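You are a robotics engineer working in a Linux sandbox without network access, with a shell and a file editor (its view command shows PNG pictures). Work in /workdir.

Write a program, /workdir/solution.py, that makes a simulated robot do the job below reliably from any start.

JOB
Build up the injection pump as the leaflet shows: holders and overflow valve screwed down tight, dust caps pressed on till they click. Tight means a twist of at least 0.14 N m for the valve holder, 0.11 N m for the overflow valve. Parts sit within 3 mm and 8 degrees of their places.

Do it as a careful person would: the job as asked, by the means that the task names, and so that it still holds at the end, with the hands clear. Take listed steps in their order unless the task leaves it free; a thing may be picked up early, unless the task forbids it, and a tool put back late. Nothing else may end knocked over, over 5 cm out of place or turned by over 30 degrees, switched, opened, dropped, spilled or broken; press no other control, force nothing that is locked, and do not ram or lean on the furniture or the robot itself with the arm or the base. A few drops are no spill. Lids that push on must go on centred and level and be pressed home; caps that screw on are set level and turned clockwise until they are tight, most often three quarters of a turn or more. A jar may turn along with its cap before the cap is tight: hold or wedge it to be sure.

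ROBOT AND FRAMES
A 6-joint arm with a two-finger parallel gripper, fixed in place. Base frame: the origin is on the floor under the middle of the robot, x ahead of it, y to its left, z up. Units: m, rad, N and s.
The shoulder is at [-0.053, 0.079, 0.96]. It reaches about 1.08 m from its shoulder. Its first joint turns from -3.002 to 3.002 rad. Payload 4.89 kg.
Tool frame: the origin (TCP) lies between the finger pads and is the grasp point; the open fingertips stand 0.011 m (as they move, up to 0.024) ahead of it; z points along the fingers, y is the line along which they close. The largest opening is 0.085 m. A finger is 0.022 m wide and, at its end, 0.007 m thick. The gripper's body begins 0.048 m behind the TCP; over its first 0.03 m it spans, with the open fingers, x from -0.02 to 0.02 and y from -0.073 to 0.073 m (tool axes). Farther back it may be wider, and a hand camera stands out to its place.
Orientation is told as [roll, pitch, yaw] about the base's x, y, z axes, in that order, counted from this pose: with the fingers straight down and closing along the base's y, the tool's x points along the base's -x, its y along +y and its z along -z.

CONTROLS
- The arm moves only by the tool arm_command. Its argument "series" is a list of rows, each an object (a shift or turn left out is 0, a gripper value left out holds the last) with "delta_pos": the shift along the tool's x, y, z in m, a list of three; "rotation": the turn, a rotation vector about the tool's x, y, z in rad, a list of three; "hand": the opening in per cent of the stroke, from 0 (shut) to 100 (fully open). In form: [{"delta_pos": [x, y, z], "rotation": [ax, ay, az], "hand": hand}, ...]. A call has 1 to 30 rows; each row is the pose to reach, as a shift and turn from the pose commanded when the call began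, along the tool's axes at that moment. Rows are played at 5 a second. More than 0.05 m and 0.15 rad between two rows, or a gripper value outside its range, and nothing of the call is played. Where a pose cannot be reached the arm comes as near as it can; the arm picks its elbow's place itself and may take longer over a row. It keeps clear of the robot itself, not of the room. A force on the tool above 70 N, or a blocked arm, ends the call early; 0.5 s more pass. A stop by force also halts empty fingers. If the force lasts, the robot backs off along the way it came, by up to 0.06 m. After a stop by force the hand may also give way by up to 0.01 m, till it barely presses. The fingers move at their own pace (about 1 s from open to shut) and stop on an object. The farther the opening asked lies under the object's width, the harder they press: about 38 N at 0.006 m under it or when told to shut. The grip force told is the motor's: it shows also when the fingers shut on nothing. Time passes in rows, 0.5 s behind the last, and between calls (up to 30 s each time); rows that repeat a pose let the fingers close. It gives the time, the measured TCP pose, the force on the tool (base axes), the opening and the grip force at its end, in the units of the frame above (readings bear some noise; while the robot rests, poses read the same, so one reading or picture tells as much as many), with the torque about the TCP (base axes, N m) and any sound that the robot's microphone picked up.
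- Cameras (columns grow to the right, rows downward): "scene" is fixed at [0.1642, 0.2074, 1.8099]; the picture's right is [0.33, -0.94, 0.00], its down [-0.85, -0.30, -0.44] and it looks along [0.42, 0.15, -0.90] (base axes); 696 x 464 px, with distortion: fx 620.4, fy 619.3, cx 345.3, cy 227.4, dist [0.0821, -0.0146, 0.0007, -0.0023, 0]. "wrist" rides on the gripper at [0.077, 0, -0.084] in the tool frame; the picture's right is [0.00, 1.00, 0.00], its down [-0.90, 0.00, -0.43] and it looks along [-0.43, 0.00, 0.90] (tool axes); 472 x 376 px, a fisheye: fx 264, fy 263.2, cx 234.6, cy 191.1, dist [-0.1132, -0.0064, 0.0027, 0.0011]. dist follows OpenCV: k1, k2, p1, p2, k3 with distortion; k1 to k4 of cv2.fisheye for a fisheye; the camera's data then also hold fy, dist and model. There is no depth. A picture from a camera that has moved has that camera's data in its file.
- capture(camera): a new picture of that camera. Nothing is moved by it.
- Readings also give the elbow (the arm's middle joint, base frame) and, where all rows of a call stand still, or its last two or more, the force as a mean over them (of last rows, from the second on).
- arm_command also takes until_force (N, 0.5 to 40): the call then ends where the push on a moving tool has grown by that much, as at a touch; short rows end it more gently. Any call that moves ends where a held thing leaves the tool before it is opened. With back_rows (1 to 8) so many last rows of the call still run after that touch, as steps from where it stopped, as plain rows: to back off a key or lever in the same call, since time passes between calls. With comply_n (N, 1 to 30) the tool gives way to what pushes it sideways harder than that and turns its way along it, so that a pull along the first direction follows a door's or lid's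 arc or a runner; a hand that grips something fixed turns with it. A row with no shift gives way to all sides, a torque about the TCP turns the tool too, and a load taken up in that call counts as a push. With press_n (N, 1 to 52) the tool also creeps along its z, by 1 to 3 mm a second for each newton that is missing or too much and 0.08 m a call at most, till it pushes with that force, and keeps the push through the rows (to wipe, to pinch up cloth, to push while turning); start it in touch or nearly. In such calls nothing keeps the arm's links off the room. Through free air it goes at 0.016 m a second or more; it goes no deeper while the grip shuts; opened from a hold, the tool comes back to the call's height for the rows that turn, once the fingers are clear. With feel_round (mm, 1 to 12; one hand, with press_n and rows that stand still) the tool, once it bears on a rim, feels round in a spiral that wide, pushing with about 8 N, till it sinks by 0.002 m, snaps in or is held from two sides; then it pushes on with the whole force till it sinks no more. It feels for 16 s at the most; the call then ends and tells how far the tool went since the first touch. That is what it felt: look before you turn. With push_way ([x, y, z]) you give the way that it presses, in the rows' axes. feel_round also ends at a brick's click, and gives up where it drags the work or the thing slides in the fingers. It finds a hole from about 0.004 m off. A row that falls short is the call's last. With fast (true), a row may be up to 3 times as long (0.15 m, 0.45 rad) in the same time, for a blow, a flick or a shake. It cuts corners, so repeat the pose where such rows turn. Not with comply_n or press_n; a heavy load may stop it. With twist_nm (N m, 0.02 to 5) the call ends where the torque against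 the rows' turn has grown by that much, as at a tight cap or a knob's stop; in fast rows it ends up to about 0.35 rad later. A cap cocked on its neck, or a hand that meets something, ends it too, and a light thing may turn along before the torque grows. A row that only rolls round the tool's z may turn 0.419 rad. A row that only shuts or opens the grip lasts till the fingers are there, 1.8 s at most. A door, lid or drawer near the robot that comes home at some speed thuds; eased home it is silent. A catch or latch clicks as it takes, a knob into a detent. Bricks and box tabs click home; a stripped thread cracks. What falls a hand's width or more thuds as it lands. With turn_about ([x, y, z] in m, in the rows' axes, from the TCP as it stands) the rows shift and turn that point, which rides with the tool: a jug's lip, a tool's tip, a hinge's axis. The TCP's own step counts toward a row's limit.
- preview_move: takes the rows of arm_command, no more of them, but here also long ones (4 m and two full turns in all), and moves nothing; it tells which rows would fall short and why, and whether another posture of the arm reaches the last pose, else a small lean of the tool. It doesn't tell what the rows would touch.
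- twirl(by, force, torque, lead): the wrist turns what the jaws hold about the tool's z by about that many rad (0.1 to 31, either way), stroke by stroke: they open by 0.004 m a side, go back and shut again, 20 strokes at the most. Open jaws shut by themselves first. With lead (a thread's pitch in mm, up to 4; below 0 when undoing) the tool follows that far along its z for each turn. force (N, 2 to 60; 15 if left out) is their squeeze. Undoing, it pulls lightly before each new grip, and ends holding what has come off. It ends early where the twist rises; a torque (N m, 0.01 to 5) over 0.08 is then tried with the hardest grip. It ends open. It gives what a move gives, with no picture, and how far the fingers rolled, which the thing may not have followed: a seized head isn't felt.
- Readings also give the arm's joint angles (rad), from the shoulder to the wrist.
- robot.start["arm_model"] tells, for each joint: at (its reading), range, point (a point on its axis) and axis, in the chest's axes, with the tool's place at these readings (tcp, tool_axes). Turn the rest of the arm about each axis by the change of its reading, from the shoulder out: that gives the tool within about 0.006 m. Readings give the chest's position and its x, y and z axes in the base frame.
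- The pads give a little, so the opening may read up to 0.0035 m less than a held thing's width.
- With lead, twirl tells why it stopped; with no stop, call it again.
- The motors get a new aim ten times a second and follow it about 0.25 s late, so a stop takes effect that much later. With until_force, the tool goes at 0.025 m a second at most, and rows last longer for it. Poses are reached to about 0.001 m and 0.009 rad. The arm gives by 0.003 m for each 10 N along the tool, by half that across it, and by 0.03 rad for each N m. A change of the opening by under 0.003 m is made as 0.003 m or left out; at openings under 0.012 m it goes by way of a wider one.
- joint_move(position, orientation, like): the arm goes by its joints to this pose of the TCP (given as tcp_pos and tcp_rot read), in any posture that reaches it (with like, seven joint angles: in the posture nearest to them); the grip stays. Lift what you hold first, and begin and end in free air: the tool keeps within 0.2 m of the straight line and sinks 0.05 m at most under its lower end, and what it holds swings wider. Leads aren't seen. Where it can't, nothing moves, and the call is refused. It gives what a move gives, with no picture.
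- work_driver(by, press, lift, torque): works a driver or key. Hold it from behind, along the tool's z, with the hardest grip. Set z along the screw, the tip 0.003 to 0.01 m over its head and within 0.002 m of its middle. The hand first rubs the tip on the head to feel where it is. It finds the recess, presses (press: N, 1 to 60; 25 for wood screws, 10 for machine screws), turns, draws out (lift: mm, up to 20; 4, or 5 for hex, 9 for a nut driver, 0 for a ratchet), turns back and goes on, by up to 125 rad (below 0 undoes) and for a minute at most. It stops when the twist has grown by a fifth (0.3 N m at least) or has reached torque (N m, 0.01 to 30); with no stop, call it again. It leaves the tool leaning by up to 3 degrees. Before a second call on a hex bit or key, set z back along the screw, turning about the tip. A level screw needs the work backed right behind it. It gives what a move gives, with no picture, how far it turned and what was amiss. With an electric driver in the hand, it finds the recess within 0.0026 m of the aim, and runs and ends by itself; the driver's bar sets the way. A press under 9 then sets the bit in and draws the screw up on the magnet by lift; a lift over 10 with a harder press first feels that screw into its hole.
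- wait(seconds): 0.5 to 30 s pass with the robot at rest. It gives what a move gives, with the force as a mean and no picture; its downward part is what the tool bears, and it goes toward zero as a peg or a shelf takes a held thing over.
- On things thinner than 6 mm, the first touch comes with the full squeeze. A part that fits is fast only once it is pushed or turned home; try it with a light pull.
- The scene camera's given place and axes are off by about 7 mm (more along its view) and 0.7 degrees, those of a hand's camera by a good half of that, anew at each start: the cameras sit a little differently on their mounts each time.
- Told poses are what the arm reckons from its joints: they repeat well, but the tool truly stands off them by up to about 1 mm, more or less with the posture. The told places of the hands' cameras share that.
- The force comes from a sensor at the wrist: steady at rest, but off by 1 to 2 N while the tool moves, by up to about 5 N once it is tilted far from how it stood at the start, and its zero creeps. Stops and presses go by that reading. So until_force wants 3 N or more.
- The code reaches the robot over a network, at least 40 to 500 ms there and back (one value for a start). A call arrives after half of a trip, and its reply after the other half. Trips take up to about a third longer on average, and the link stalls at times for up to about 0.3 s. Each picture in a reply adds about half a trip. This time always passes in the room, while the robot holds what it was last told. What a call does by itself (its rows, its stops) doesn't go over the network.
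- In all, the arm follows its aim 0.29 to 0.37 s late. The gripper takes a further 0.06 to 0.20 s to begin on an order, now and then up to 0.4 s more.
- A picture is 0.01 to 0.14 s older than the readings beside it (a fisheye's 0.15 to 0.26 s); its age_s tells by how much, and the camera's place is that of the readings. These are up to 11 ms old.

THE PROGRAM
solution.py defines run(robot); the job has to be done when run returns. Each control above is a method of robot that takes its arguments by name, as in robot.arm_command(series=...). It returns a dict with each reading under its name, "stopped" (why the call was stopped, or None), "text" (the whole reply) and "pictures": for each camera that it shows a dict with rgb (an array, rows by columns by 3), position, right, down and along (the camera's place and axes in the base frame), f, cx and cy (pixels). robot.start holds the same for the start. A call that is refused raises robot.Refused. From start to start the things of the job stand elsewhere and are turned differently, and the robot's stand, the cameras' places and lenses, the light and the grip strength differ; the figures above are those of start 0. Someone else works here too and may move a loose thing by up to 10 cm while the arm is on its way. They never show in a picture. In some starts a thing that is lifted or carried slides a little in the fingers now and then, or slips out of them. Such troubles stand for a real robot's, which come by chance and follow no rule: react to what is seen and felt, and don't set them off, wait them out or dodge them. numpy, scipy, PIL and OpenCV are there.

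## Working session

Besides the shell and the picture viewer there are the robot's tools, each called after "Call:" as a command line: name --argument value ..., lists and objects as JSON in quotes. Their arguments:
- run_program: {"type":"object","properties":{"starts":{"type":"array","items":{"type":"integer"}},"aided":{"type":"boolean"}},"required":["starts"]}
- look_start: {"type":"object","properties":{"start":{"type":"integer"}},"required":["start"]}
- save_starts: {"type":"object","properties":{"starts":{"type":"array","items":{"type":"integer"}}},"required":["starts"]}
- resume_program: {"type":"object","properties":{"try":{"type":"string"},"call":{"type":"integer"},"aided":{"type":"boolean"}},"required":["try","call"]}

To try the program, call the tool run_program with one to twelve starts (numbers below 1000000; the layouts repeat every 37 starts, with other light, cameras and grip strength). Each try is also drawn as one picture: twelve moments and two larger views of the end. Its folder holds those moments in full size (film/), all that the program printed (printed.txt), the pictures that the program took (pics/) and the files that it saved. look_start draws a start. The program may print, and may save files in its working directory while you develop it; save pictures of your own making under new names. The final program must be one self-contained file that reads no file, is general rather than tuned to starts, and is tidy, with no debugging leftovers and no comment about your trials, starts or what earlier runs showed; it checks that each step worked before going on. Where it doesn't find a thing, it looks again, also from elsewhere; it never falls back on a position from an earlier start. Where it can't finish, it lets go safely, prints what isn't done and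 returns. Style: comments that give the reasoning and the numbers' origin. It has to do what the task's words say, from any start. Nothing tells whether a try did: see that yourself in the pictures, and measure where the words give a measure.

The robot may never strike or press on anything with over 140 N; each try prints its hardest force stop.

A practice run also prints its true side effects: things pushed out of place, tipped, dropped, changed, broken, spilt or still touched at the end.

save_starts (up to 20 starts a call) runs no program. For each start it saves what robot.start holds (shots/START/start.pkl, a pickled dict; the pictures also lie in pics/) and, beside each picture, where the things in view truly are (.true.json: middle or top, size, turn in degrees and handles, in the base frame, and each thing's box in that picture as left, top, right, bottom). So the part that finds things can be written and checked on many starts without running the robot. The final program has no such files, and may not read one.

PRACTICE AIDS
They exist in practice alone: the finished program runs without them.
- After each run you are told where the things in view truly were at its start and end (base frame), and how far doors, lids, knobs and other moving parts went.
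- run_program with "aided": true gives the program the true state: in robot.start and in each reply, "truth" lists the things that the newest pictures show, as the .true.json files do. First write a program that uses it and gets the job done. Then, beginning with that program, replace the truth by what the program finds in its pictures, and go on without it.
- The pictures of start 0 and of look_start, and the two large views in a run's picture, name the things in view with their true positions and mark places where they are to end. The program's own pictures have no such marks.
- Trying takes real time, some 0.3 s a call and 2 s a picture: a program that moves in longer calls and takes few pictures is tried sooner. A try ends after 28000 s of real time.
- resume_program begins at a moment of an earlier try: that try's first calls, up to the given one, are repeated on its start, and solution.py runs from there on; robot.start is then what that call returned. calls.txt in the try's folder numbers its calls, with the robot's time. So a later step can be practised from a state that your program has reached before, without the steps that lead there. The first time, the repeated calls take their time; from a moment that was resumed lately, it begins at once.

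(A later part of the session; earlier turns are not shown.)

```bash
cd /workdir && sed -n 560,1110p solution.py
```

```text
    def shows(self, pixels):
        """Inside the picture and inside the lens's circle of about 245 px."""
        size = np.array(self.rgb.shape[1::-1])
        return (np.all((pixels > 3) & (pixels < size - 4), -1)
                & (np.linalg.norm(pixels - self.centre, axis=-1) < 232))

    def hidden(self, points, solids, skin=0.0):
        """Which of the points lie behind the hand or one of the solids."""
        toward = self.eye - points
        share = np.linspace(0, 1, 50)[1:-1, None] ** 2           # short steps near the points
        steps = points[:, None] + toward[:, None] * share
        out = np.zeros(len(points), bool)
        for solid in solids:
            out |= solid.distance(steps).min(1) < skin
        depths = np.arange(0.06, 0.15, 0.003)                    # at which the fingers can be
        steps = self.eye - unit(toward)[:, None] * depths[:, None]
        nearer = depths < np.linalg.norm(toward, axis=-1)[:, None]
        inside = hand_solid(self.tool, self.opening).distance(steps) < max(skin, 1.5 * MM)
        return out | np.any(inside & nearer, 1)


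def sample(image, pixels, order=1):
    return map_coordinates(image, [pixels[..., 1], pixels[..., 0]], order=order, mode="nearest")


def peak_of(curves):
    """Where each row has its greatest value, between the samples, and that value."""
    rows = np.arange(len(curves))
    at = np.clip(curves.argmax(1), 1, curves.shape[1] - 2)
    before, top, after = curves[rows, at - 1], curves[rows, at], curves[rows, at + 1]
    return at + np.clip((before - after) / (2 * (before - 2 * top + after) - 1e-12), -1, 1), top


# ---------------------------------------------------------------------------------------------
# Finding the pump, and calibrating the hand camera on its five ports.
# ---------------------------------------------------------------------------------------------

def spot_pump(view, bench_height):
    """A rough pose of the pump from a row of five dark spots in a plain grey face, or None."""
    cell, level = 2 * MM, bench_height + PUMP_TOP
    ticks = np.arange(-0.45, 0.45, cell)
    grid = np.stack([*np.meshgrid(view.eye[0] + ticks, view.eye[1] + ticks),
                     np.full((len(ticks),) * 2, level)], -1)
    pixels = view.project(grid).astype(np.float32)
    seen = np.log(cv2.remap(view.light, pixels, None, cv2.INTER_LINEAR) + 0.01)
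    grey = seen.mean(2)
    radius = np.hypot(*np.meshgrid(*[np.arange(-11, 12)] * 2)) * cell / MM

    def mean_over(image, mask):
        return cv2.filter2D(image, -1, (mask / mask.sum()).astype(np.float32))

    ring = (radius > 14) & (radius < 21)
    around = mean_over(grey, ring)
    uneven = np.sqrt(np.maximum(mean_over(grey ** 2, ring) - around ** 2, 0))
    coloured = np.abs(mean_over(seen[..., 0] - seen[..., 2], ring))
    dark = (around - mean_over(grey, radius < 7.5) - uneven - 0.5 * coloured) * view.shows(pixels)
    spread = maximum_filter(dark, 5)
    spots = np.argwhere((dark == maximum_filter(dark, 9)) & (dark > 0.05))
    spots = spots[np.argsort(-dark[tuple(spots.T)])[:60]]
    span, shares = PORT_X[-1] - PORT_X[0], (PORT_X - PORT_X[0]) / np.ptp(PORT_X)
    best, found = 0.15, None
    for first, last in itertools.permutations(spots, 2):
        scale = span / (np.linalg.norm(last - first) * cell)
        if 0.8 < scale < 1.25:
            row = np.rint(first + shares[:, None] * (last - first)).astype(int)
            between = (row[1:] + row[:-1]) // 2
            score = spread[tuple(row.T)].min() - max(0, dark[tuple(between.T)].max())
            if score > best:
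                # The row's apparent length tells how far from the camera it really is.
                best = score
                found = view.eye + (grid[tuple(row[[0, -1]].T)] - view.eye) * scale
    if found is None:
        return None
    along = unit(found[1] - found[0])
    return pose(found[0] - PORT_X[0] * along - PUMP_TOP * UP, turn(np.arctan2(*along[1::-1]) * UP))


def port_rims(pump, wider=0.0):
    ring = heading(np.arange(32) * np.pi / 16)
    return moved(pump, np.vstack([[x, 0, PUMP_TOP] + ring * (radius + wider)
                                  for x, radius in zip(PORT_X, PORT_RADIUS)]))


def match_rims(view, pump, roam):
    """Where the ports' rims really are in a picture: which rim points were found, their pixels,
    the outward directions there, and how well the five rims agree with the picture."""
    rims = port_rims(pump)
    pixels = view.project(rims)
    loops = pixels.reshape(5, -1, 2)
    along = unit(np.roll(loops, -1, 1) - np.roll(loops, 1, 1)).reshape(-1, 2)
    outward = along[:, ::-1] * [1, -1]
    outward *= np.sign(np.sum(outward * (view.project(port_rims(pump, MM)) - pixels), 1))[:, None]
    usable = view.shows(pixels) & ~view.hidden(rims, [], skin=5 * MM)
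    pixels, outward = pixels[usable], outward[usable]
    grey = view.light.mean(2)
    soft = np.log(cv2.GaussianBlur(grey, (0, 0), 1.2) + 0.02)
    shifts = np.array(list(itertools.product(range(-roam, roam + 1), repeat=2)))[:, None]
    rise = (sample(soft, pixels + shifts + 1.5 * outward)
            - sample(soft, pixels + shifts - 1.5 * outward))
    agreement = np.clip(rise, -0.4, 0.4).mean(1) / 0.4
    pixels = pixels + shifts[agreement.argmax()]
    steps = np.arange(-4, 4.01, 0.25)
    profile = sample(grey, pixels[:, None] + outward[:, None] * steps[:, None], order=3)
    at, rise = peak_of(profile[:, 8:] - profile[:, :-8])
    pixels = pixels + outward * (steps[4] + at * 0.25)[:, None]
    sharp = rise > 0.15 * profile.max(1)
    return np.flatnonzero(usable)[sharp], pixels[sharp], outward[sharp], agreement.max()


def calibrate(views, pump, correction):
    """Fit the camera's error on its mount and the pump's pose to the rims in all the views.

    Returns both and the median miss in pixels.
    """
    def pump_at(x):
        return pose(pump[:3, 3] + x[6:9], turn(x[9] * UP) @ pump[:3, :3])

    def misses(x):
        rims, out = port_rims(pump_at(x)), []
        for view, (which, pixels, outward, _) in zip(views, matches):
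            view.correct(x[:6])
            # x[10]: the bright face bleeds into the dark ports by a part of a pixel.
            out.append(np.sum((view.project(rims[which]) - pixels) * outward, 1) - x[10] / MM)
        # The mount is told to be off by some 4 mm and 0.4 degrees.
        return np.concatenate([*out, x[:3] / (4 * MM), x[3:6] / (0.4 * DEG)])

    x = np.r_[correction, np.zeros(5)]
    for roam in (16, 4, 0, 0):
        for view in views:
            view.correct(x[:6])
        matches = [match_rims(view, pump_at(x), roam) for view in views]
        x = least_squares(misses, x, loss="soft_l1", f_scale=0.3, x_scale=MM).x
    return x[:6], pump_at(x), np.median(np.abs(misses(x)))


# ---------------------------------------------------------------------------------------------
# Finding the loose things. Every pixel is given shares of a few shades; a part is found where
# the drawing of its model covers the shades that its surfaces have.
# ---------------------------------------------------------------------------------------------

# Mean and spread of log brightness, log red/green and log blue/green. They count from the
# bench's wood in the same picture, which takes out the exposure and the colour cast.
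SHADES = {"wood":   (-0.2, 0.5, 0.02, 0.07, -0.02, 0.11),
          "shadow": (-1.3, 0.6, 0.12, 0.11, -0.18, 0.2),
          "blue":   (-0.7, 0.8, -1.0, 0.25, 1.5, 0.35),
          "pink":   (-0.9, 0.8, 1.1, 0.4, 0.3, 0.15),
          "red":    (-1.6, 0.9, 2.6, 0.5, 0.25, 0.3),
          "green":  (-1.4, 0.9, -1.7, 0.55, -0.6, 0.5),
          "yellow": (-1.1, 1.0, 0.25, 0.25, -1.5, 0.45),
          "glint":  (1.05, 0.3, -0.2, 0.13, -0.3, 0.45),
          "grey":   (-0.3, 1.1, -0.28, 0.09, 0.52, 0.14),
          "dark":   (-3.0, 0.7, -0.2, 0.2, 0.45, 0.35)}
# How much each shade speaks for or against a surface. Polished steel mirrors what it stands on,
# and the bench shows through a spring.
#                       wood shadow blue  pink  red   green yellow glint grey  dark
SURFACES = {"red":    (-1.0, -1.0, -1.0, 1.0, 1.0, -1.0, -1.0, -1.0, -0.5, 0.3),
            "green":  (-0.5, -0.5, -0.5, -0.5, -0.5, 1.0, -0.5, -0.5, -0.5, 0.0),
            "brass":  (-1.0, -0.3, -1.0, -0.5, -1.0, -1.0, 1.0, 1.0, 0.1, 0.1),
            "steel":  (-1.0, -0.3, -0.7, -0.7, -1.0, -1.0, -0.3, 0.8, 1.0, 0.6),
            "black":  (-1.0, -0.3, -1.0, -0.7, -1.0, -1.0, -0.5, 0.3, 0.7, 1.0),
            "mirror": (-0.2, 0.4, -0.2, -0.2, -0.5, -0.5, -0.2, 0.8, 0.9, 0.6)}
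# The surface by which parts are first noticed; the plain ones come last.
MARKS = {"brass": ["holder"], "red": ["cap"], "green": ["spring"], "steel": ["overflow", "valve"]}
CELL = 3 * MM            # of the grids on which the views are put together


def tones_of(view):
    red, green, blue = np.moveaxis(np.log(view.light + 0.004), -1, 0)
    return np.stack([(red + green + blue) / 3, red - green, blue - green], -1)


def wood_colour(views, pump):
    """The colour of the bench in front of the pump, most of which is bare."""
    strip = moved(pump.frame, box_points(-150, 150, -170, -80, 0, 0, 6))
    found = []
    for view in views:
        pixels = view.project(strip)
        u, v = pixels[view.shows(pixels) & ~view.hidden(strip, [pump])].astype(int).T
        found.append(tones_of(view)[v, u, 1:])
    return np.median(np.vstack(found), 0)


def read(image, pixels):
    return cv2.remap(np.ascontiguousarray(image, np.float32), pixels, None, cv2.INTER_LINEAR)


def disc(radius):
    return cv2.getStructuringElement(cv2.MORPH_ELLIPSE, (2 * int(radius) + 1,) * 2)


class Evidence:
    """What each pixel of a view says: a few colour maps, votes for each surface, and edges."""

    def __init__(self, view, bench):
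        self.view = view
        tones = tones_of(view)
        wooden = np.abs(tones[..., 1:] - bench.wood).max(-1) < 0.12
        tones -= np.median(tones[wooden], 0) if wooden.sum() > 500 else [-1.2, *bench.wood]
        table = np.array(list(SHADES.values()), np.float32)
        apart = np.square((tones[..., None, :] - table[:, ::2]) / table[:, 1::2]).sum(-1)
        shares = (1 + apart / 8) ** -5.5 / table[:, 1::2].prod(1)      # bells with wide skirts
        shares /= shares.sum(-1, keepdims=True) + 0.02
        shade = dict(zip(SHADES, np.moveaxis(shares, -1, 0)))
        self.blue, self.bluish = np.float16(shade["blue"]), np.float16(tones[..., 2])

        pixels = np.stack(np.meshgrid(*map(np.arange, view.rgb.shape[1::-1])), -1)
        rays = view.rays(pixels)

        def reach(solid, skin=1.5 * MM):
            return solid.reach(view.eye, rays, skin) if solid else np.full(wooden.shape, np.inf)

        plate, brass, steel = (reach(Solid(bench.pump.frame, boxes))
                               for boxes in ([FOOT_PLATE], PUMP_BRASS, PUMP_STEEL))
        seen = view.shows(pixels) & np.isinf(reach(hand_solid(view.tool, view.opening)))
        self.known = seen & np.isinf(np.minimum(brass, steel))
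        # Down to this height a ray is not stopped by the hand or the pump.
        drop = np.minimum(steel, 2) * np.minimum(rays[..., 2], 0)
        self.lowest = np.float32(np.where(seen, view.eye[2] + drop, 9))
        if bench.top:
            seen &= reach(bench.leaflet, 8 * MM) >= steel
            self.known &= seen & np.isfinite(reach(bench.top, -2 * MM))

        self.votes = np.float16(shares @ np.array(list(SURFACES.values())).T)
        self.votes[..., 0] -= 1.3 * shade["pink"] * np.isfinite(plate)
        self.votes *= self.known[..., None]
        # Against the pump or the floor only the three strong colours tell.
        for index, name in enumerate(("red", "green", "yellow")):
            self.votes[..., index] += shade[name] * (seen & ~self.known & np.isinf(brass))

        # Edges across and down the picture, scaled so that any clear edge peaks near 1.
        soft = cv2.GaussianBlur(view.light, (0, 0), 0.7)
        slopes = np.abs(np.gradient(soft, axis=(1, 0))).sum(-1)
        scale = cv2.dilate(np.hypot(*slopes), disc(2)) + 0.06 * soft.sum(-1) + 0.005
        self.edges = np.float16((slopes / scale - 0.2) * self.known)

    def spend(self, part):
        """Pixels that belong to one part can speak for no other."""
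        mask = np.zeros(self.known.shape, np.uint8)
        for rim in self.view.project(moved(part.frame, rims_of(part.kind))):
            cv2.fillConvexPoly(mask, cv2.convexHull(np.int32(rim * 16)), 1, shift=4)
        inside = cv2.dilate(mask, disc(1)) > 0
        self.votes[inside] = np.minimum(self.votes[inside], 0)

    def pixels(self, points):
        return np.float32(self.view.project(points)).reshape(-1, points.shape[-2], 2)

    def at(self, image, points):
        return read(image, self.pixels(points)).reshape(points.shape[:-1])

    def worth(self, points):
        """How well the view shows the points: near and steep views count most."""
        way, pixels = self.view.eye - points, self.pixels(points)
        lowest = cv2.remap(self.lowest, pixels, None, cv2.INTER_NEAREST, borderValue=9)
        clear = lowest.reshape(way.shape[:-1]) < points[..., 2] + 12 * MM
        return clear * (0.2 * np.maximum(way[..., 2], 0) / np.sum(way ** 2, -1)) ** 2


class Blend:
    """Averages images of several views at a set of points."""

    def __init__(self, evidence, points):
        self.pixels = [one.pixels(points) for one in evidence]
        self.worth = np.array([np.float32(one.worth(points)) for one in evidence])
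        self.weights = self.worth ** 2 / (np.sum(self.worth ** 2, 0) + 1e-9)

    def of(self, images):
        return sum(weight * read(image, pixels).reshape(weight.shape)
                   for weight, image, pixels in zip(self.weights, images, self.pixels))


class Patch:
    """The votes and edges of one view round a place, on a grid of the given cell size."""

    def __init__(self, evidence, kind, place, radius, cell):
        self.view, self.kind, self.size = evidence.view, kind, 2 * int(radius / cell) + 1
        self.zoom = np.linalg.norm(place - self.view.eye) / self.view.focal[0] / cell
        self.shift = self.size // 2 - self.zoom * self.view.project(place)

        def cut(image, offset=(0, 0)):
            warp = np.c_[np.eye(2) * self.zoom, self.shift - offset]
            return cv2.warpAffine(np.float32(image), warp, (self.size,) * 2, flags=cv2.INTER_CUBIC)

        self.known = cut(evidence.known)
        self.votes = np.array([cut(evidence.votes[..., list(SURFACES).index(section[4])])
                               for section in PROFILES[kind]])
        # An edge under the drawing's outline counts like a strip of 2 mm with the right shade.
        self.edges = [cut(image, offset) * 2 * MM / cell
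                      for image, offset in zip(evidence.edges, np.eye(2) / 2)]

    def project(self, points):
        return self.view.project(points) * self.zoom + self.shift

    def draw(self, frame):
        """The part's sections by number, the far ones painted first; and their outlines."""
        rims = np.int32(self.project(moved(frame, rims_of(self.kind))) * 16)
        eye = (self.view.eye - frame[:3, 3]) @ frame[:3, 2] / MM
        near = [abs((z0 + z1) / 2 - eye) for z0, z1, *_ in PROFILES[self.kind]]
        drawing = np.zeros((self.size + 1,) * 2, np.uint8)
        for index in np.argsort(near)[::-1]:
            cv2.fillConvexPoly(drawing, cv2.convexHull(rims[index]), int(index) + 1, shift=4)
        inner = drawing[:-1, :-1]
        return inner.copy(), (inner != drawing[:-1, 1:], inner != drawing[1:, :-1])

    def score(self, frame):
        drawing, outlines = self.draw(frame)
        covered = np.flatnonzero(drawing)
        return (self.votes.reshape(len(self.votes), -1)[drawing.flat[covered] - 1, covered].sum()
                + sum(edges[outline].sum() for edges, outline in zip(self.edges, outlines)))

    def scores(self, part, shifts):
        """The scores of the part at many small shifts at once."""
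        drawing, outlines = self.draw(part.frame)
        masks = [*(drawing == number + 1 for number in range(len(self.votes))), *outlines]
        left, top, width, height = cv2.boundingRect(np.uint8(drawing))
        corner = np.maximum([left - 1, top - 1], 0)
        box = np.s_[corner[1]:top + height + 1, corner[0]:left + width + 1]
        table = sum(cv2.matchTemplate(image, np.float32(mask[box]), cv2.TM_CCORR)
                    for image, mask in zip([*self.votes, *self.edges], masks))
        offsets = self.project(part.middle + shifts) - self.project(part.middle)
        return sample(table, corner + offsets)


def resting(kind, place, axes):
    """The frame of a part with its middle over the place and its lowest point level with it."""
    half = PROFILES[kind][-1][1] * MM / 2
    lowest = (rims_of(kind) @ axes[2]).min()
    return pose([*(place[:2] - half * axes[:2, 2]), place[2] - lowest], axes)


def is_hexagon(kind):
    return any(section[3] for section in PROFILES[kind])


def likely_turns(kind, propped):
    """How a part can rest: on its foot, on its head, on its side, or propped on an edge."""
    spins = turn(np.arange(0, 60, 15 if is_hexagon(kind) else 60)[:, None] * DEG * UP)
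    round_about = turn(np.arange(0, 360, 18)[:, None] * DEG * UP)
    lying = [axes @ turn(tilt * DEG * EY) for axes in round_about
             for tilt in ((90, 66, 114) if propped else (90,))]
    if len(PROFILES[kind]) == 1:                 # both ends look alike
        return [*spins, *lying[:len(lying) // 2]]
    return [*spins, *lying, *(spins @ turn(np.pi * EX) if is_hexagon(kind) else [])]


def fit_part(kind, evidence, seed, bench):
    """The pose near the seed in which the part agrees best with the views, or None."""
    half = PROFILES[kind][-1][1] * MM / 2
    patches = [Patch(one, kind, seed, half + 24 * MM, 1.1 * MM) for one in evidence]
    levels = bench.levels_near(seed, half + 15 * MM)
    ticks = np.arange(-15, 15.1, 1.2) * MM
    places = np.stack(np.meshgrid(seed[0] + ticks, seed[1] + ticks, levels), -1).reshape(-1, 3)
    guesses = []
    for axes in likely_turns(kind, propped=len(levels) > 1):
        part = Part(kind, pose(seed - half * axes[:, 2], axes))
        shifts = places + (Part(kind, resting(kind, np.zeros(3), axes)).middle - seed)
        scores = sum(patch.scores(part, shifts) for patch in patches).reshape(-1, len(levels))
        for level, best in enumerate(scores.argmax(0)):
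            place = places[best * len(levels) + level]
            guess = Part(kind, resting(kind, place, axes))
            guesses.append((scores[best, level] * bench.likelihood(guess), place, axes))
    guesses.sort(key=lambda guess: -guess[0])
    # Refine the best guess, and close runners-up that point another way or lie at another level.
    cell = min(np.linalg.norm(one.view.eye - seed) for one in evidence) / 500
    tried, fits = [], []
    for score, place, axes in guesses:
        if (score > 0.8 * guesses[0][0] > 0 and len(tried) < 5
                and all(axes[:, 2] @ axis < 0.7 or place[2] != level for axis, level in tried)):
            tried.append((axes[:, 2], place[2]))
            fits += polish(kind, evidence, place, axes, cell)
    return max(fits, key=lambda fit: fit.score * bench.likelihood(fit), default=None)


def polish(kind, evidence, place, axes, cell):
    """Refine a resting pose, first at its tilt and then freely; gives both."""
    first = Part(kind, resting(kind, place, axes))
    patches = [Patch(one, kind, first.middle, first.length / 2 + 14 * MM, cell) for one in evidence]
    area = sum(np.count_nonzero(patch.draw(first.frame)[0]) for patch in patches)

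    def frame_at(x):
        return resting(kind, place + x[:3], turn(x[3] * UP) @ axes @ turn(x[4:]))

    def score(x):
        frame = frame_at(x)
        # The second term: heights are known to a millimetre or two.
        return sum(patch.score(frame) for patch in patches) - area * (x[2] / (12 * MM)) ** 2

    spin = 0.1 * (is_hexagon(kind) or abs(axes[2, 2]) < 0.9)
    level = climb(score, np.zeros(7), [MM, MM, MM, spin, 0, 0, 0], 3)
    free = climb(score, level[0], [MM, MM, MM, 0, 0.12, 0.12, 0.15 * is_hexagon(kind)], 3)
    fits = []
    for x, value in (level, free):
        part = Part(kind, frame_at(x))
        known = np.concatenate([patch.known[patch.draw(part.frame)[0] > 0] for patch in patches])
        part.score = value * cell ** 2
        part.likeness = value / max(known.sum(), 0.6 * len(known), 1)
        fits.append(part)
    return fits


def squared(part, bench):
    """A part that is nearly on a top is exactly on it, and if nearly upright, exactly upright."""
    either_way = part.axis[2] < 0 and len(PROFILES[part.kind]) == 1
    axes = (turned_over(part) if either_way else part).frame[:3, :3]
    lowest = part.points()[:, 2].min()
    level = min(bench.levels_near(part.middle, 8 * MM), key=lambda level: abs(level - lowest))
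    if abs(level - lowest) > 3 * MM:
        level = lowest
    elif abs(axes[2, 2]) > 0.985:
        axis, across = np.sign(axes[2, 2]) * UP, unit(axes[:, 0] * [1, 1, 0])
        axes = np.column_stack([across, np.cross(axis, across), axis])
    return Part(part.kind, resting(part.kind, [*part.middle[:2], level], axes), part.likeness)


def turned_over(part):
    return Part(part.kind, part.frame @ pose(part.length * UP, turn(np.pi * EX)))


def find_parts(evidence, bench, grid):
    """All parts over a grid of points at about their height."""
    blend = Blend(evidence, grid)
    searched = (blend.worth.max(0) > 0.08) & (bench.top.distance(grid * [1, 1, 0]
                                                                 + bench.height * UP) < CELL)
    parts = []
    for mark, kinds in MARKS.items():
        left = searched.copy()
        for _ in range(40):
            votes = [np.maximum(one.votes[..., list(SURFACES).index(mark)], 0) for one in evidence]
            strength = cv2.GaussianBlur(blend.of(votes), (0, 0), 4 * MM / CELL) * left
            if strength.max() < 0.2:
                break
            spot = np.unravel_index(strength.argmax(), strength.shape)
            away = np.linalg.norm(grid - grid[spot], axis=-1)
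            worth = blend.worth[:, away < 14 * MM].mean(1)
            best = [evidence[i] for i in np.argsort(-worth)[:3] if worth[i] > 0.2 * worth.max()]
            fits = [fit_part(kind, best, grid[spot], bench) for kind in kinds]
            fits = [fit for fit in fits if fit and fit.likeness > 0.35
                    and all(other.distance(fit.middle) > 2 * MM for other in parts + bench.parts)]
            if fits:
                parts.append(squared(max(fits, key=lambda fit: fit.score), bench))
                for one in evidence:
                    one.spend(parts[-1])
            left &= away > (6 if fits else 14) * MM
    return parts


def has_moved(part, evidence):
    """Whether a view that shows the part's place fails to show the part there."""
    patch = Patch(evidence, part.kind, part.middle, part.length / 2 + 18 * MM, 0.5 * MM)
    known = patch.known[patch.draw(part.frame)[0] > 0]
    ticks = np.arange(-8, 8.1, 0.5) * MM
    shifts = np.stack(np.meshgrid(ticks, ticks, 0), -1).reshape(-1, 3)
    scores = patch.scores(part, shifts) / max(known.sum(), 1)
    here = scores[np.linalg.norm(shifts, axis=1) < 2.2 * MM].max()
    return known.mean() > 0.4 and here < max(0.2, 0.9 * scores.max())


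def hollowness(cap, views):
    """How much darker than its rim the middle of a cap's top end is, as a logarithm; None if no
    view faces that end. A closed end is lit evenly."""
    end = moved(cap.frame, cap.length * UP)
    ring = heading(np.arange(24) * np.pi / 12) @ cap.frame[:3, :3].T
    rim, middle = end + 7.2 * MM * ring, end + 2.5 * MM * ring
    steps = []
    for view in views:
        if unit(view.eye - end) @ cap.axis > 0.55 and not view.hidden(rim, []).any():
            red = np.log(view.light[..., 0] + 0.004)
            steps.append(np.median(sample(red, view.project(rim)))
                         - np.median(sample(red, view.project(middle))))
    return max(steps, default=None)


def fit_board(boxes, evidence, frame, steps):
    """Move a board's outline onto the border of the blue; gives it and the share that agrees."""
    _, length, _, width, _, height = np.array(boxes[0]) * MM
    share = np.linspace(-0.9, 0.9, 16)[:, None]
    sides = [(EX * length, EY * width), (EY * width, EX * length)]
    rim = np.vstack([sign * out + share * along for out, along in sides for sign in (1, -1)])
    outward = np.repeat([EX, -EX, EY, -EY], len(share), 0)
    worth = np.array([one.worth(moved(frame, rim + height * UP)) ** 2 for one in evidence])
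    weights = worth / (worth.sum(0) + 0.01)

    def frame_at(x):
        return frame @ pose([x[0], x[1], 0], turn(x[2] * UP))

    def contrast(x):
        board, total = frame_at(x), 0
        for one, weight in zip(evidence, weights):
            if weight.max() > 0.03:
                # Where the camera sees a side of the board, the blue ends at its foot.
                facing = np.sum((moved(inverse(board), one.view.eye) - rim) * outward, 1) > 0
                border = rim + ~facing[:, None] * height * UP
                blue = one.at(one.blue, moved(board, border + aside * outward))
                total += weight @ (blue[:3] - blue[3:]).mean(0)
        return total / (weights.sum() + 1e-9)

    aside = np.array([-1, -2.5, -6, 1, 2.5, 6])[:, None, None] * MM
    x, agreement = climb(contrast, np.zeros(3), steps)
    return Solid(frame_at(x), boxes), agreement


def find_boards(evidence, bench, grid):
    """Boards are blue patches of the right size; their rings tell which way round they lie."""
    blue = Blend(evidence, grid + 10 * MM * UP).of([one.blue for one in evidence])
    patches = cv2.morphologyEx(np.uint8(blue > 0.5), cv2.MORPH_OPEN, disc(3))
    boards = []
    for outline in cv2.findContours(patches, cv2.RETR_EXTERNAL, cv2.CHAIN_APPROX_NONE)[0]:
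        points = np.float32(grid[outline[:, 0, 1], outline[:, 0, 0], :2])
        middle, size, angle = cv2.minAreaRect(points)
        if not 0.015 < np.prod(size) < 0.05:
            continue
        frame = pose([*middle, bench.height], turn((angle + 90 * (size[1] > size[0])) * DEG * UP))
        board, agreement = max((fit_board(boxes, evidence, frame, [4 * MM, 4 * MM, 0.03])
                                for boxes in BOARDS), key=lambda fit: fit[1])
        rings = np.vstack([box_points(*box.ravel() / MM, 2) for box in board.boxes[1:]])
        ways = [board.frame, board.frame @ pose(rotation=turn(np.pi * UP))]
        edges = [one.edges.sum(0) * (one.blue > 0.5) for one in evidence]
        board.frame = max(ways, key=lambda way: Blend(evidence, moved(way, rings)).of(edges).mean())
        if agreement > 0.4:
            boards.append(board)
    return boards


def find_top_and_leaflet(evidence, bench, grid):
    """The bench's top and the leaflet's foot: floor and paper are bluer than the wood."""
    blend = Blend(evidence, grid)
    seen = blend.worth.max(0) > 0.02
    bluish = cv2.medianBlur(np.float32(blend.of([one.bluish for one in evidence])), 3)
    wood = cv2.morphologyEx(np.uint8(seen & (bluish < 0.13)), cv2.MORPH_OPEN, disc(2))
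    outline = max(cv2.findContours(wood, cv2.RETR_EXTERNAL, cv2.CHAIN_APPROX_NONE)[0],
                  key=cv2.contourArea)
    # The pump is bolted on square with the bench. The back edge is beyond the arm's reach.
    x, y, _ = moved(inverse(bench.pump.frame), grid[outline[:, 0, 1], outline[:, 0, 0]]).T / MM
    left, right, front = np.percentile(x, 3), np.percentile(x, 97), np.percentile(y, 8)
    top = Solid(bench.pump.frame, [(left, right, front, 380, -5, 0)])

    # The paper begins at a straight line of its width; the bench shows before it and beside it.
    paper = np.float32(np.clip((bluish - 0.25) / 0.15, -1, 1) * seen * (bluish < 0.8))
    half = LEAFLET_WIDTH / 2
    probes = [(box_points(8 - half, half - 8, 5, 17, 0, 0, 12), 1),
              (box_points(-half, half, -17, -5, 0, 0, 12), -1),
              *[(box_points(*sorted((side * (half + 10), side * (half + 46))), 4, 16, 0, 0, 12), -3)
                for side in (1, -1)]]
    points = np.vstack([points for points, _ in probes])
    signs = np.concatenate([np.full(len(points), sign) for points, sign in probes])
    corner = moved(inverse(bench.pump.frame), grid[0, 0])

    def contrast(x):
        cells = (points @ turn(x[2] * UP).T + [x[0], x[1], 0] - corner) / CELL
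        return signs @ read(paper, np.float32(cells[None, :, :2]))[0] / np.abs(signs).sum()
```

```bash
cd /workdir && sed -n 1110,1640p solution.py
```

```text
    tries = itertools.product(np.arange(-0.3, 0.31, 0.04), np.arange(0.08, 0.3, 0.012),
                              np.arange(-36, 37, 4) * DEG)
    x, agreement = climb(contrast, max(tries, key=contrast), [0.02, 0.006, 0.03])
    frame = bench.pump.frame @ pose([x[0], x[1], 0], turn(x[2] * UP) @ turn(-LEAFLET_LEAN * EX))
    return top, Solid(frame, [LEAFLET_BOX]) if agreement > 0.3 else bench.leaflet


# ---------------------------------------------------------------------------------------------
# Getting about and looking.
# ---------------------------------------------------------------------------------------------

NARROW = 0.03            # the fingers' opening while the empty hand travels and looks
CLEAR = 0.045            # no loose part stands higher, not even a valve on a board (40 mm)


def upright(tool):
    """The pose with the lean taken out of it."""
    z = tool[:3, 2]
    return pose(tool[:3, 3], turn(unit(np.cross(z, -UP)) * angle_between(z, -UP)) @ tool[:3, :3])


def tool_turns(leans, sides, spins):
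    """Tool orientations: each lean from the vertical, to each side, at each spin; and the leans."""
    swings = [lean * heading(side) for lean in leans
              for side in np.arange(sides if lean else 1) * 2 * np.pi / sides]
    spun = turn(np.arange(spins)[:, None] * 2 * np.pi / spins * UP) @ TOOL_DOWN
    return ((turn(swings)[:, None] @ spun).reshape(-1, 3, 3),
            np.repeat(np.linalg.norm(swings, axis=1), spins))


class Mover:
    """Moves the hand about the bench without touching anything, and takes pictures."""

    def __init__(self, robot):
        self.robot = robot
        self.arm = Arm(robot)
        self.kinematics = self.arm.kinematics
        self.bench = Bench(self.kinematics)
        self.correction = np.zeros(6)
        self.load = None                 # the carried part, with its frame in the tool's frame

    def shoot(self):
        return View(self.arm.picture(), self.arm.opening, self.correction)

    def room_at(self, tool, opening=None, **options):
        opening = self.arm.opening if opening is None else opening
        return self.bench.hand_room(tool, opening, self.load, **options)

    def raised(self, tools, height):
        """The poses lifted to a height, and drawn towards the robot if the reach needs that."""
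        lifted = shifted(tools, np.maximum(0, height - tools[..., 2, 3])[..., None] * UP)
        inward = unit((self.kinematics.base - tools[..., :3, 3]) * [1, 1, 0])
        for _ in range(60):
            within = self.kinematics.joints(lifted)[..., 2:3] > self.kinematics.limits[2, 0]
            if within.all():
                break
            lifted = shifted(lifted, 5 * MM * inward * ~within)
        return lifted

    def cruising(self, tool):
        """The least height for travel, at which the hand clears any loose part, known or not.

        A part is carried no higher than that, since it bounces the farther the deeper it falls.
        """
        if self.load is None:
            return self.bench.height + CLEAR + 0.065       # the fingertips, with 40 mm to spare
        points = np.vstack([self.load.points(), hand_points(round(self.arm.opening, 3))[0]])
        return self.bench.height + CLEAR - (points @ tool[2, :3]).min()

    def swing(self, corners, step, step_turn):
        """Poses on a way on which all joints turn evenly from corner to corner.

        Such a way cannot leave the arm's reach; where it would sag, it is lifted.
        """
        path = []
        for start, end in zip(corners, corners[1:]):
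            first, last = self.kinematics.joints(np.array([start, end]))
            count, excess = 1, np.inf
            while excess > 1 and count < 400:
                leg = self.raised(self.kinematics.links(np.linspace(first, last, count + 1))[3],
                                  np.linspace(start[2, 3], end[2, 3], count + 1))
                steps = inverse(leg[:-1]) @ leg[1:]
                excess = max(np.linalg.norm(steps[:, :3, 3], axis=1).max() / step,
                             np.linalg.norm(turn_of(steps[:, :3, :3]), axis=1).max() / step_turn)
                count = int(np.ceil(count * max(excess, 1)))
            path += list(leg[1:])
        return path

    def detours(self, goal):
        """Corners by which a part can go round the pump rather than high over it: they lie on a
        lane 0.15 m in front of it, well away from the bench's edge."""
        pump, start = self.bench.pump.frame, self.arm.tool
        halfway = self.kinematics.links(self.kinematics.joints(np.array([start, goal])).mean(0))[3]
        first, second = (shifted(tool, -((inverse(pump) @ tool)[1, 3] + 0.15) * pump[:3, 1])
                         for tool in (start, halfway))
        return [second], [first], [first, second]

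    def route(self, goal, opening=None):
        """The lowest free way up, across and down to the goal, as its corners; or None."""
        start = self.arm.tool

        def room(tool):
            return self.room_at(tool, opening, forearm=0.04)

        def free(tool):
            # 15 mm of room; less only over and close by an end that has less itself.
            needed = min(little + 0.15 * np.linalg.norm((tool - end)[:3, 3] * [1, 1, 0.1])
                         for end, little in ends)
            return room(tool) > np.clip(needed, -0.5, 15 * MM) - MM

        ends = [(tool, 0.6 * room(tool)) for tool in (start, goal)]
        extras = np.array([0, 15, 30, 50, 75, 110, 160, 220, 290]) * MM
        ways = [*itertools.product(extras, [[], *(self.detours(goal) if self.load else [])]),
                # A leaning hand may swing its camera into the forearm; an upright one cannot.
                *itertools.product(extras, [[upright(start), upright(goal)]])]
        for extra, between in ways:
            corners = [self.raised(tool, self.cruising(tool) + extra)
                       for tool in (start, *between, goal)]
            if np.isnan(self.kinematics.joints(np.array(corners))).any():
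                continue
            path = [*self.swing(corners, 0.02, 0.1), *line(start, corners[0], 0.015),
                    *line(corners[-1], goal, 0.015)]
            if all(map(free, path[::4])) and all(map(free, path)):
                return corners
        return None

    def travel(self, goal, opening=None, corners=None):
        """Go to a pose in free air, setting the empty fingers on the way."""
        opening = opening if self.load is None else None
        corners = corners or self.route(goal, max(self.arm.opening, opening or 0))
        if corners is None:
            raise Trouble("no free way to the next pose")
        first, last = corners[0], corners[-1]
        # The arm follows late and cuts corners, so a corner's pose is given twice. A part is
        # carried at 0.15 m a second, so that it would not fly far if it slipped.
        path = [*line(self.arm.tool, first), first] if first[2, 3] > self.arm.tool[2, 3] else []
        path += [*self.swing(corners, 0.045 if self.load is None else 0.03, 0.14), last]
        stopped = self.arm.play(path, opening=opening)
        distance, angle = gap_between(self.arm.tool, goal)
        if not stopped and (distance > 3 * MM or angle > 0.02):
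            stopped = self.arm.play([*line(self.arm.tool, goal, 0.03), goal])
        distance, angle = gap_between(self.arm.tool, goal)
        if stopped or distance > 8 * MM or angle > 0.05:
            raise Trouble(f"the arm did not get to its goal ({stopped or 'out of reach'})")

    def look(self, target, distance, awkward, leans=(0, 15, 30, 45), ups=(-3, 10, 22, 30)):
        """Take a picture of a point from about that distance.

        awkward(directions) rates the directions from the point to the camera; ups are the
        angles above the picture's middle at which the point may appear (the fingers are below).
        """
        turns, lean = tool_turns(np.array(leans) * DEG, 8, 16)
        options = []
        for up, aside, farther in itertools.product(ups, (0, -18, 18), (1, 1.2, 1.5, 1.9)):
            ray = CAMERA_MOUNT[:3, :3] @ unit([np.tan(aside * DEG), -np.tan(up * DEG), 1])
            back = -turns @ ray
            tools = pose(target + back * distance * farther - turns @ CAMERA_MOUNT[:3, 3], turns)
            joints = self.kinematics.joints(tools)
            wrist_way = np.abs(joints[:, 5] - self.kinematics.joints(self.arm.tool)[5])
            cost = (awkward(back) + lean / (30 * DEG) + 0.3 * np.nan_to_num(wrist_way)
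                    + 0.2 * np.abs(joints[:, 5]) + abs(aside) / 60 + 4 * (farther - 1))
            good = self.kinematics.allowed(joints) & (back[:, 2] > 0.2)
            options += zip(cost[good], tools[good])
        options.sort(key=lambda option: option[0])
        blocked = 0
        for _, tool in options[:2500]:
            sight = np.linspace(target, moved(tool, CAMERA_MOUNT[:3, 3]), 24)[3:]
            if any(solid.distance(sight).min() < 6 * MM for solid in self.bench.fixtures()):
                continue
            opening = max(self.arm.opening, NARROW)
            if self.room_at(tool, opening) < 18 * MM:
                continue
            corners = self.route(tool, opening)
            if corners:
                self.travel(tool, NARROW, corners)
                return self.shoot()
            blocked += 1
            if blocked > 8:
                break
        raise Trouble("no place to look from")

    def look_from(self, target, direction, distance, **options):
        return self.look(target, distance,
                         lambda back: (angle_between(back, direction) / (12 * DEG)) ** 2, **options)

    def creep(self, goal, slowly=8 * MM, force=4.0):
        """Go straight to a pose, or till something resists; tells whether anything did.

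        A stop takes 0.3 s and the arm gives 0.3 mm a newton. So at 5 mm a second, on the last
        stretch, the push grows by only some 5 N more; at 15 mm a second by 15 N.
        """
        way = goal[:3, 3] - self.arm.tool[:3, 3]
        path = [self.arm.tool]
        if np.linalg.norm(way) > slowly + MM:
            path += list(line(path[0], shifted(goal, -slowly * unit(way)), 3 * MM))
        return bool(self.arm.play([*path[1:], *line(path[-1], goal, MM)], until_force=force))

    def push(self, force, path, **options):
        """Press straight down all through the poses."""
        down = (-UP @ self.arm.tool[:3, :3]).tolist()
        self.arm.play(path, press_n=force, push_way=down, **options)

    def rise(self, by):
        self.arm.go(self.raised(self.arm.tool, self.arm.tool[2, 3] + by), 0.02)

    def find_pump(self):
        """Look round from high above the bench till the pump shows, then go closer."""
        base, here = self.kinematics.base, self.arm.tool[:3, 3]
        bearing = np.arctan2(*(here - base)[1::-1])
        sides = sorted(np.arange(-1.5, 1.6, 0.5), key=lambda side: abs(side - bearing / 2))
        for radius, side in itertools.product((0.68, 0.54, 0.76), sides):
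            # The hand leans outwards, so that its fingers hide nothing within the arm's reach.
            axes = turn(side * UP) @ leaning(12 * DEG)
            self.travel(pose(base + radius * heading(side) + 0.17 * UP, axes), NARROW)
            pump = spot_pump(self.shoot(), self.bench.height)
            if pump is None:
                continue
            # A second picture from closer by must show the same row.
            middle = moved(pump, [0.025, 0, PUMP_TOP])
            axes = turn(np.arctan2(*(middle - base)[1::-1]) * UP) @ TOOL_DOWN
            self.travel(self.raised(pose(middle + 0.04 * axes[:, 0], axes), middle[2] + 0.17))
            view = self.shoot()
            pump = spot_pump(view, pump[2, 3])
            if pump is None or np.linalg.norm(moved(pump, [0.025, 0, PUMP_TOP]) - middle) > 0.04:
                continue
            # The small port marks the drive end.
            other_way = pump @ pose([PORT_X[0] + PORT_X[-1], 0, 0], turn(np.pi * UP))
            scores = [match_rims(view, frame, 4)[3] for frame in (pump, other_way)]
            if max(scores) > 0.5:
                return (pump, other_way)[int(np.argmax(scores))], view
        raise Trouble("the pump was not found")

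    def set_pump(self, frame):
        self.bench.pump = Solid(frame, PUMP_BOXES)
        self.bench.height = frame[2, 3]

    def measure_pump(self):
        """Find the pump and calibrate the camera on it."""
        pump, view = self.find_pump()
        self.set_pump(pump)
        # Till the leaflet has been measured, keep out of all the room behind the pump.
        self.bench.leaflet = Solid(pump @ pose([0, 0.06, 0], turn(-24 * DEG * EX)),
                                   [(-350, 350, 0, 200, 0, 310)])
        views, middle = [view], moved(pump, [0.025, 0, PUMP_TOP])
        # Turning the hand about the vertical shows the mount's error across the tool; leaning
        # it shows the error along the tool.
        for spin, lean, distance in ((0, -25, 0.17), (0, 0, 0.16), (70, 0, 0.17), (140, 0, 0.17),
                                     (70, 22, 0.17), (-70, 22, 0.17), (-140, 0, 0.17),
                                     (-70, 0, 0.17)):
            axes = pump[:3, :3] @ turn((90 + spin) * DEG * UP) @ leaning(-lean * DEG)
            tool = pose(middle - axes @ moved(CAMERA_MOUNT, distance * UP), axes)
            if self.room_at(tool) > 15 * MM and self.route(tool, NARROW):
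                self.travel(tool)
                views.append(self.shoot())
        self.correction, pump, miss = calibrate(views, pump, self.correction)
        if len(views) < 5 or miss > 0.6:
            raise Trouble("the camera could not be calibrated on the pump")
        self.set_pump(pump)
        return views


# ---------------------------------------------------------------------------------------------
# Choosing grips. Only an upright part, taken from above, goes to the pump. Any other is first
# stood on a free spot of the bench; if no grip allows that, it is laid down there.
# ---------------------------------------------------------------------------------------------

# For mounting: the width between the pads, and how high over the part's foot the fingertips may
# be. They have to stay above the pump when the part is in, so a valve is held by its stem.
MOUNTING_GRIPS = {"valve": (6.6, (22, 23.5)), "spring": (10.5, (8, 11, 14)),
                  "holder": (24, (14,)), "overflow": (19, (15,)), "cap": (17, (5, 8))}
STEEPEST = 66 * DEG      # at a greater lean the gripper's body meets the bench


class Grip:
    """A tool pose on a part. up is the direction in the tool's frame that is to point up when
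    the part is put down; a grip for mounting gives none, as it keeps the part upright."""

    def __init__(self, part, tool, width, opening, up):
        self.part, self.tool, self.width, self.opening = part, tool, width, opening
        aside = moved(inverse(tool), part.middle) * EY           # the pads centre the part
        self.held = Part(part.kind, shifted(inverse(tool) @ part.frame, -aside))
        self.mounts, self.up, self.way_out = up is None, self.held.axis if up is None else up, UP
        # A hexagon that is taken by its corners may roll onto its flats.
        flats, sides = widest_section(part.kind)[2:]
        self.narrowest = flats if sides and width < flats / 0.86 else width


def widest_section(kind):
    z0, z1, width, sides, _ = max(PROFILES[kind], key=lambda row: row[2] * (row[1] - row[0]))
    return z0 * MM, z1 * MM, width * MM, sides


def corner_drop(lean):
    """How much lower than its middle the corner of a leaning fingertip is."""
    return 11 * MM * np.sin(lean)


def mounting_options(part, lean):
    """Options are (cost, tool axes, width, fingertip places, their extra costs, up)."""
    width, heights = MOUNTING_GRIPS[part.kind]
    hexagon = is_hexagon(part.kind)
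    aside, height = np.reshape(np.meshgrid([0] if hexagon else [0, -3, 3, -6, 6], heights), (2, -1))
    extra = abs(aside) / 5 + (height - heights[0]) / 6
    offsets = np.stack([aside * MM, 0 * aside, height * MM + corner_drop(lean)], 1)
    for spin in np.arange(30, 390, 60 if hexagon else 15) * DEG:
        spun = part.frame @ pose(rotation=turn(spin * UP))
        yield 0.0, spun[:3, :3] @ leaning(lean), width * MM, moved(spun, offsets), extra, None


def pad_places(axes, middle):
    """Fingertip places round a point: the point's offsets across the pad and from its end."""
    across, deep = np.reshape(np.meshgrid(np.arange(-10, 10.1, 2.5), np.arange(-4, 17)), (2, -1))
    return middle + (deep[:, None] * axes[:, 2] - across[:, None] * axes[:, 0]) * MM, across, deep


def level_with(axis):
    """Up, in the tool's frame, when that axis lies level and the tool is as steep as can be."""
    return unit(axis * axis[2] - UP)


def side_options(part, stand):
    """Grips across the part's widest section, from any slant."""
    z0, z1, width, sides = widest_section(part.kind)
    first = 0 if sides else np.arctan2(*part.frame[2, 1::-1])     # with the pads side by side
    along = np.linspace(z0 - z1, z1 - z0, 41) / 2
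    spins, slants = np.arange(0, 360, 30 if sides else 7.5), np.arange(-172.5, 181, 7.5)
    slanted = turn(slants[:, None] * DEG * EY) @ TOOL_DOWN
    for spin, axes in ((spin, axes) for spin in spins
                       for axes in part.frame[:3, :3] @ turn((first + spin * DEG) * UP) @ slanted):
        if -axes[2, 2] < np.cos(STEEPEST) or abs(axes[2, 1]) > 0.55:
            continue
        axis = part.axis @ axes
        up = axis if stand else level_with(axis)
        if stand and part.kind == "spring" and up[2] > 0:         # either end may be its foot
            up = -up
        lean, new_lean = angle_between(axes[:, 2], -UP), angle_between(up, -UP)
        if new_lean > STEEPEST:
            continue
        # The pads touch the part along a line, of which 4 mm must lie well inside their edges.
        # Their ends are rounded, so a point counts in full only from 4 mm up the finger.
        places, across, deep = pad_places(axes, moved(part.frame, (z0 + z1) / 2 * UP))
        on_pad = ((abs(across[:, None] + along * axis[0] / MM) < 10)
                  * np.clip((deep[:, None] - along * axis[2] / MM - 1) / 3, 0, 1))
        length = on_pad.mean(1) * (z1 - z0) / MM
        extra = np.maximum(10 - length, 0) ** 2 / 10 + (abs(across) + abs(deep - 6)) / 12
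        corners = bool(sides) and spin % 60 == 0
        cost = lean ** 2 + new_lean ** 2 + 0.3 * corners + 2 * abs(axes[2, 1])
        yield (cost, axes, width / 0.866 if corners else width, places[length > 4],
               extra[length > 4], up)


def end_options(part):
    """Grips on both end faces, for a part that lies hard against something."""
    for flip, roll in itertools.product((90, -90), np.arange(0, 360, 10)):
        axes = part.frame[:3, :3] @ turn(roll * DEG * UP) @ turn(flip * DEG * EX)
        lean = angle_between(axes[:, 2], -UP)
        if lean < STEEPEST and abs(axes[2, 1]) < 0.55:
            places, across, deep = pad_places(axes, part.middle)
            good = (abs(across) < 8) & (deep > 1.5)
            extra = abs(across) / 6 + np.maximum(6 - deep, 0) / 3
            yield 2 + lean ** 2, axes, part.length, places[good], extra[good], -UP


def off_centre(options):
    """The level ones of the grips, with the hand set aside and opened wider: one finger then
    sweeps the part to the middle. The knuckles stand 65 mm out at any opening up to 64 mm, so
    this keeps them off a wall beside the part."""
    for (cost, axes, width, places, *rest), aside in itertools.product(options, (10, -10, 20, -20)):
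        if abs(axes[2, 1]) < 0.1:
            yield cost + 7 + abs(aside) / 10, axes, width, places + aside * MM * axes[:, 1], *rest


def slides_freely(bench, part, shift):
    """Whether nothing stands in the way of a part that is slid so far."""
    way = np.linspace(0, 1, 8)[:, None, None] * shift
    room = bench.room(part.skin() + 3 * MM * UP + way, part)
    return room.min() > min(room[0], 0) - MM


def squeeze_cost(room):
    """Fingertips like 3 mm of room, the sum of the errors of eye and arm; they need 1 mm."""
    return np.where(room < MM, np.inf, 0.8 * np.maximum(3 - room / MM, 0) ** 2)


def cheapest_grip(bench, part, options, failures):
    """The option and fingertip place that cost least, with the room round the hand counted in."""
    least, found = np.inf, None
    for cost, axes, width, places, extra, up in sorted(options, key=lambda option: option[0]):
        if cost >= least:
            break
        tools = pose(places - fingertip(width) * axes[:, 2], axes)
        joints = bench.kinematics.joints(tools)
        shut, body = hand_points(round(width, 3))
        # A middling wrist and a bent elbow move best.
        costs = cost + extra + 0.15 * abs(joints[:, 5]) + 6 * np.maximum(0.45 - joints[:, 2], 0)
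        if up is not None:
            # Put down, the part should reach the bench first, or at least come within 2 mm of it.
            foot = ((part.points() - tools[:, None, :3, 3]) @ axes @ up).min(1)
            costs += squeeze_cost(((shut @ up).min() - foot + 4 * MM) * 0.55)
            costs += squeeze_cost(((body @ up).min() - foot) / 3)
        for failure in failures:
            if gap_between(pose(rotation=axes), failure)[1] < 0.3:
                costs += 2 * (np.linalg.norm(tools[:, :3, 3] - failure[:3, 3], axis=1) < 0.02)
        good = (bench.kinematics.allowed(joints)
                & (tools[:, 2, 3] + (shut @ axes[2]).min() > bench.height))
        if not np.any(good & (costs < least)):
            continue
        aside = (places[0] - part.middle) @ axes[:, 1]
        if not slides_freely(bench, part, aside * axes[:, 1]):
            continue
        for gap, surcharge in ((6 * MM, 0), (4 * MM, 0.5), (2.5 * MM, 1.5)):
            opening = width + 2 * (gap + abs(aside))
            good &= costs + surcharge < least
            if opening > STROKE or not good.any():
                continue
            closing = [hand_points(round(on_the_way, 3))[0][::3]
                       for on_the_way in np.arange(width, opening, 14 * MM)]
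            hand = np.vstack([hand_points(round(opening, 3))[0], *closing, body[::5]]) @ axes.T
            # Heights are known best, and a light touch from above is harmless: hence the 1.5 mm.
            room = bench.room(tools[good, None, :3, 3] + hand + 1.5 * MM * UP, part, most=4 * MM)
            totals = costs[good] + surcharge + squeeze_cost(room)
            for index in np.argsort(totals)[::8]:
                if totals[index] < least:
                    grip = Grip(part, tools[good][index], width, opening, up)
                    total = totals[index] + way_out_cost(bench, grip)
                    if total < least:
                        least, found = total, grip
    return found


def way_out_cost(bench, grip):
    """Choose the way to and from the part: straight up if that is free, else along the fingers."""
    cost = squeeze_cost(bench.body_room(grip.tool, grip.opening) / 3)
    tips = hand_points(round(grip.opening, 3))[0]
    for way in (UP, unit(UP - grip.tool[:3, 2]), -grip.tool[:3, 2]) if cost < np.inf else ():
        path = [shifted(grip.tool, way * back) for back in np.array([6, 14, 24, 35, 50]) * MM]
        if all(bench.room(moved(tool, tips), grip.part) > MM
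               and bench.body_room(tool, grip.opening) > 3 * MM for tool in path):
            grip.way_out = way
            return cost
    return np.inf


def choose_grip(bench, part, failures, lean=0.0, rounds=0):
    """The grip that brings the part nearest to being mounted by a hand with that lean, or None.

    Extra handling costs as much as a tight fit. Laying a part down only puts off standing it up,
    which for a thin part is a tight fit anywhere; so it costs more with each round it has had.
    """
    standing, laying = 3, (9 if is_hexagon(part.kind) else 13) + 3 * rounds
    ways = [(standing, side_options(part, stand=True)), (laying, side_options(part, stand=False)),
            (laying, end_options(part))]
    options = [(handling + cost, *rest) for handling, way in ways for cost, *rest in way]
    mounting = mounting_options(part, lean) if part.axis[2] > 0.999 else []
    return cheapest_grip(bench, part, [*mounting, *options, *off_centre(options)], failures)


def touches(bench, part):
    """Ways to set the shut fingertips on a lying part, with a level edge across its back."""
    z0, z1, _, _ = widest_section(part.kind)
    back = np.array([*moved(part.frame, (z0 + z1) / 2 * UP)[:2], part.points()[:, 2].max()])
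    tips, bearing = hand_points(0.0)[0], np.arctan2(*part.axis[1::-1])
    for along, share, askew, lean, spin in itertools.product(
            (0, -0.3, 0.3), (0.5, 0.2, 0.8), (0, 20, -20, 40, -40, 60, -60),
            (15, -15, 30, -30, 45, -45, 60, -60), (0, 90, 180, 270)):
        axes = turn((bearing + askew * DEG) * UP) @ leaning(lean * DEG) @ turn(spin * DEG * UP)
        heights = tips @ axes[2]
        edge = tips[heights < heights.min() + 0.1 * MM]
        contact = edge.min(0) + share * np.ptp(edge, axis=0)
        tool = pose(back + along * (z1 - z0) * part.axis - axes @ contact, axes)
        if bench.room(moved(tool, tips), part) > 1.5 * MM:
            touch = Grip(part, tool, 0.0, 0.0, UP)
            if way_out_cost(bench, touch) < np.inf:
                yield touch


def choose_drag(bench, part):
    """For a part that lies in a corner too tight for any grip: a touch on it, and the shortest
    stroke to where it can be gripped. The stroke runs along its axis, so that it does not roll."""
    options = list(touches(bench, part)) if abs(part.axis[2]) < 0.5 else []
    rest = copy.copy(bench)
    rest.parts = [other for other in bench.parts if other is not part]
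    for length, sign in itertools.product((0.025, 0.04, 0.06, 0.09), (1, -1)):
        stroke = sign * length * unit(part.axis * [1, 1, 0])
        if not slides_freely(bench, part, stroke):
            continue
        shifts = np.linspace(0, 1, 8)[:, None] * stroke
        touch = next((touch for touch in options if all(
            rest.hand_room(tool, 0.0, None) > MM for tool in shifted(touch.tool, shifts))), None)
        if touch and choose_grip(rest, Part(part.kind, shifted(part.frame, stroke)), []):
            return touch, stroke
    return None


def free_spots(bench, near):
    """Bare spots of the bench within easy reach from above, the roomy and near ones first."""
    (left, front, _), (right, _, _) = bench.top.low + 0.06, bench.top.high - 0.06
    ticks = np.meshgrid(np.arange(left, right, 0.02), np.arange(front, 0.04, 0.02), 0)
    spots = moved(bench.pump.frame, np.stack(ticks, -1).reshape(-1, 3))
    room = np.min([thing.distance(spots + 5 * MM * UP)
                   for thing in bench.fixtures() + bench.parts], 0)
    reach = np.linalg.norm((spots - bench.kinematics.base)[:, :2], axis=1)
    cost = (np.linalg.norm(spots - near, axis=1) + 12 * np.maximum(0.05 - room, 0)
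            + 3 * np.maximum(reach - 0.76, 0))
    good = (room > 0.028) & (reach > 0.42) & (reach < 0.86)
    return spots[good][np.argsort(cost[good])]


def resting_places(bench, held, up, opening, now):
    """Tool poses that set the held part on a free spot with up pointing up, the best first."""
    level = turn(np.pi * EX) @ turn(unit(np.cross(up, -UP)) * angle_between(up, -UP))
    turns = turn(np.arange(24)[:, None] * 15 * DEG * UP) @ level
    tips, body = hand_points(round(opening, 3))
    foot = (held.points() @ up).min()
    enough = min(12 * MM, (body @ up).min() - foot - MM)
    from_above = moved(pose(0.03 * UP, bench.pump.frame[:3, :3] @ TOOL_DOWN), body)
    for spot in free_spots(bench, (now[:3, 3] + bench.port(2)) / 2)[:150]:
        # There must be room to take it again, and the spot where it lay has been of no use.
        if (bench.room(from_above + spot) < 0.01
                or np.hypot(*(moved(now, held.middle) - spot)[:2]) < 0.025):
            continue
        tools = pose(spot - turns @ (held.middle + (foot - held.middle @ up) * up), turns)
        joints = bench.kinematics.joints(tools)
        costs = np.abs(joints - bench.kinematics.joints(now))[:, 3:].sum(1) + abs(joints[:, 5])
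        # A lying part can best be stood up when its top points at the robot.
        costs -= 8 * turns @ held.axis @ unit((bench.kinematics.base - spot) * [1, 1, 0])
        good = bench.kinematics.allowed(joints)
        for tool in tools[good][np.argsort(costs[good])][:8]:
            if (bench.body_room(tool, opening) > enough
                    and bench.body_room(shifted(tool, 0.05 * UP), opening) > enough
```

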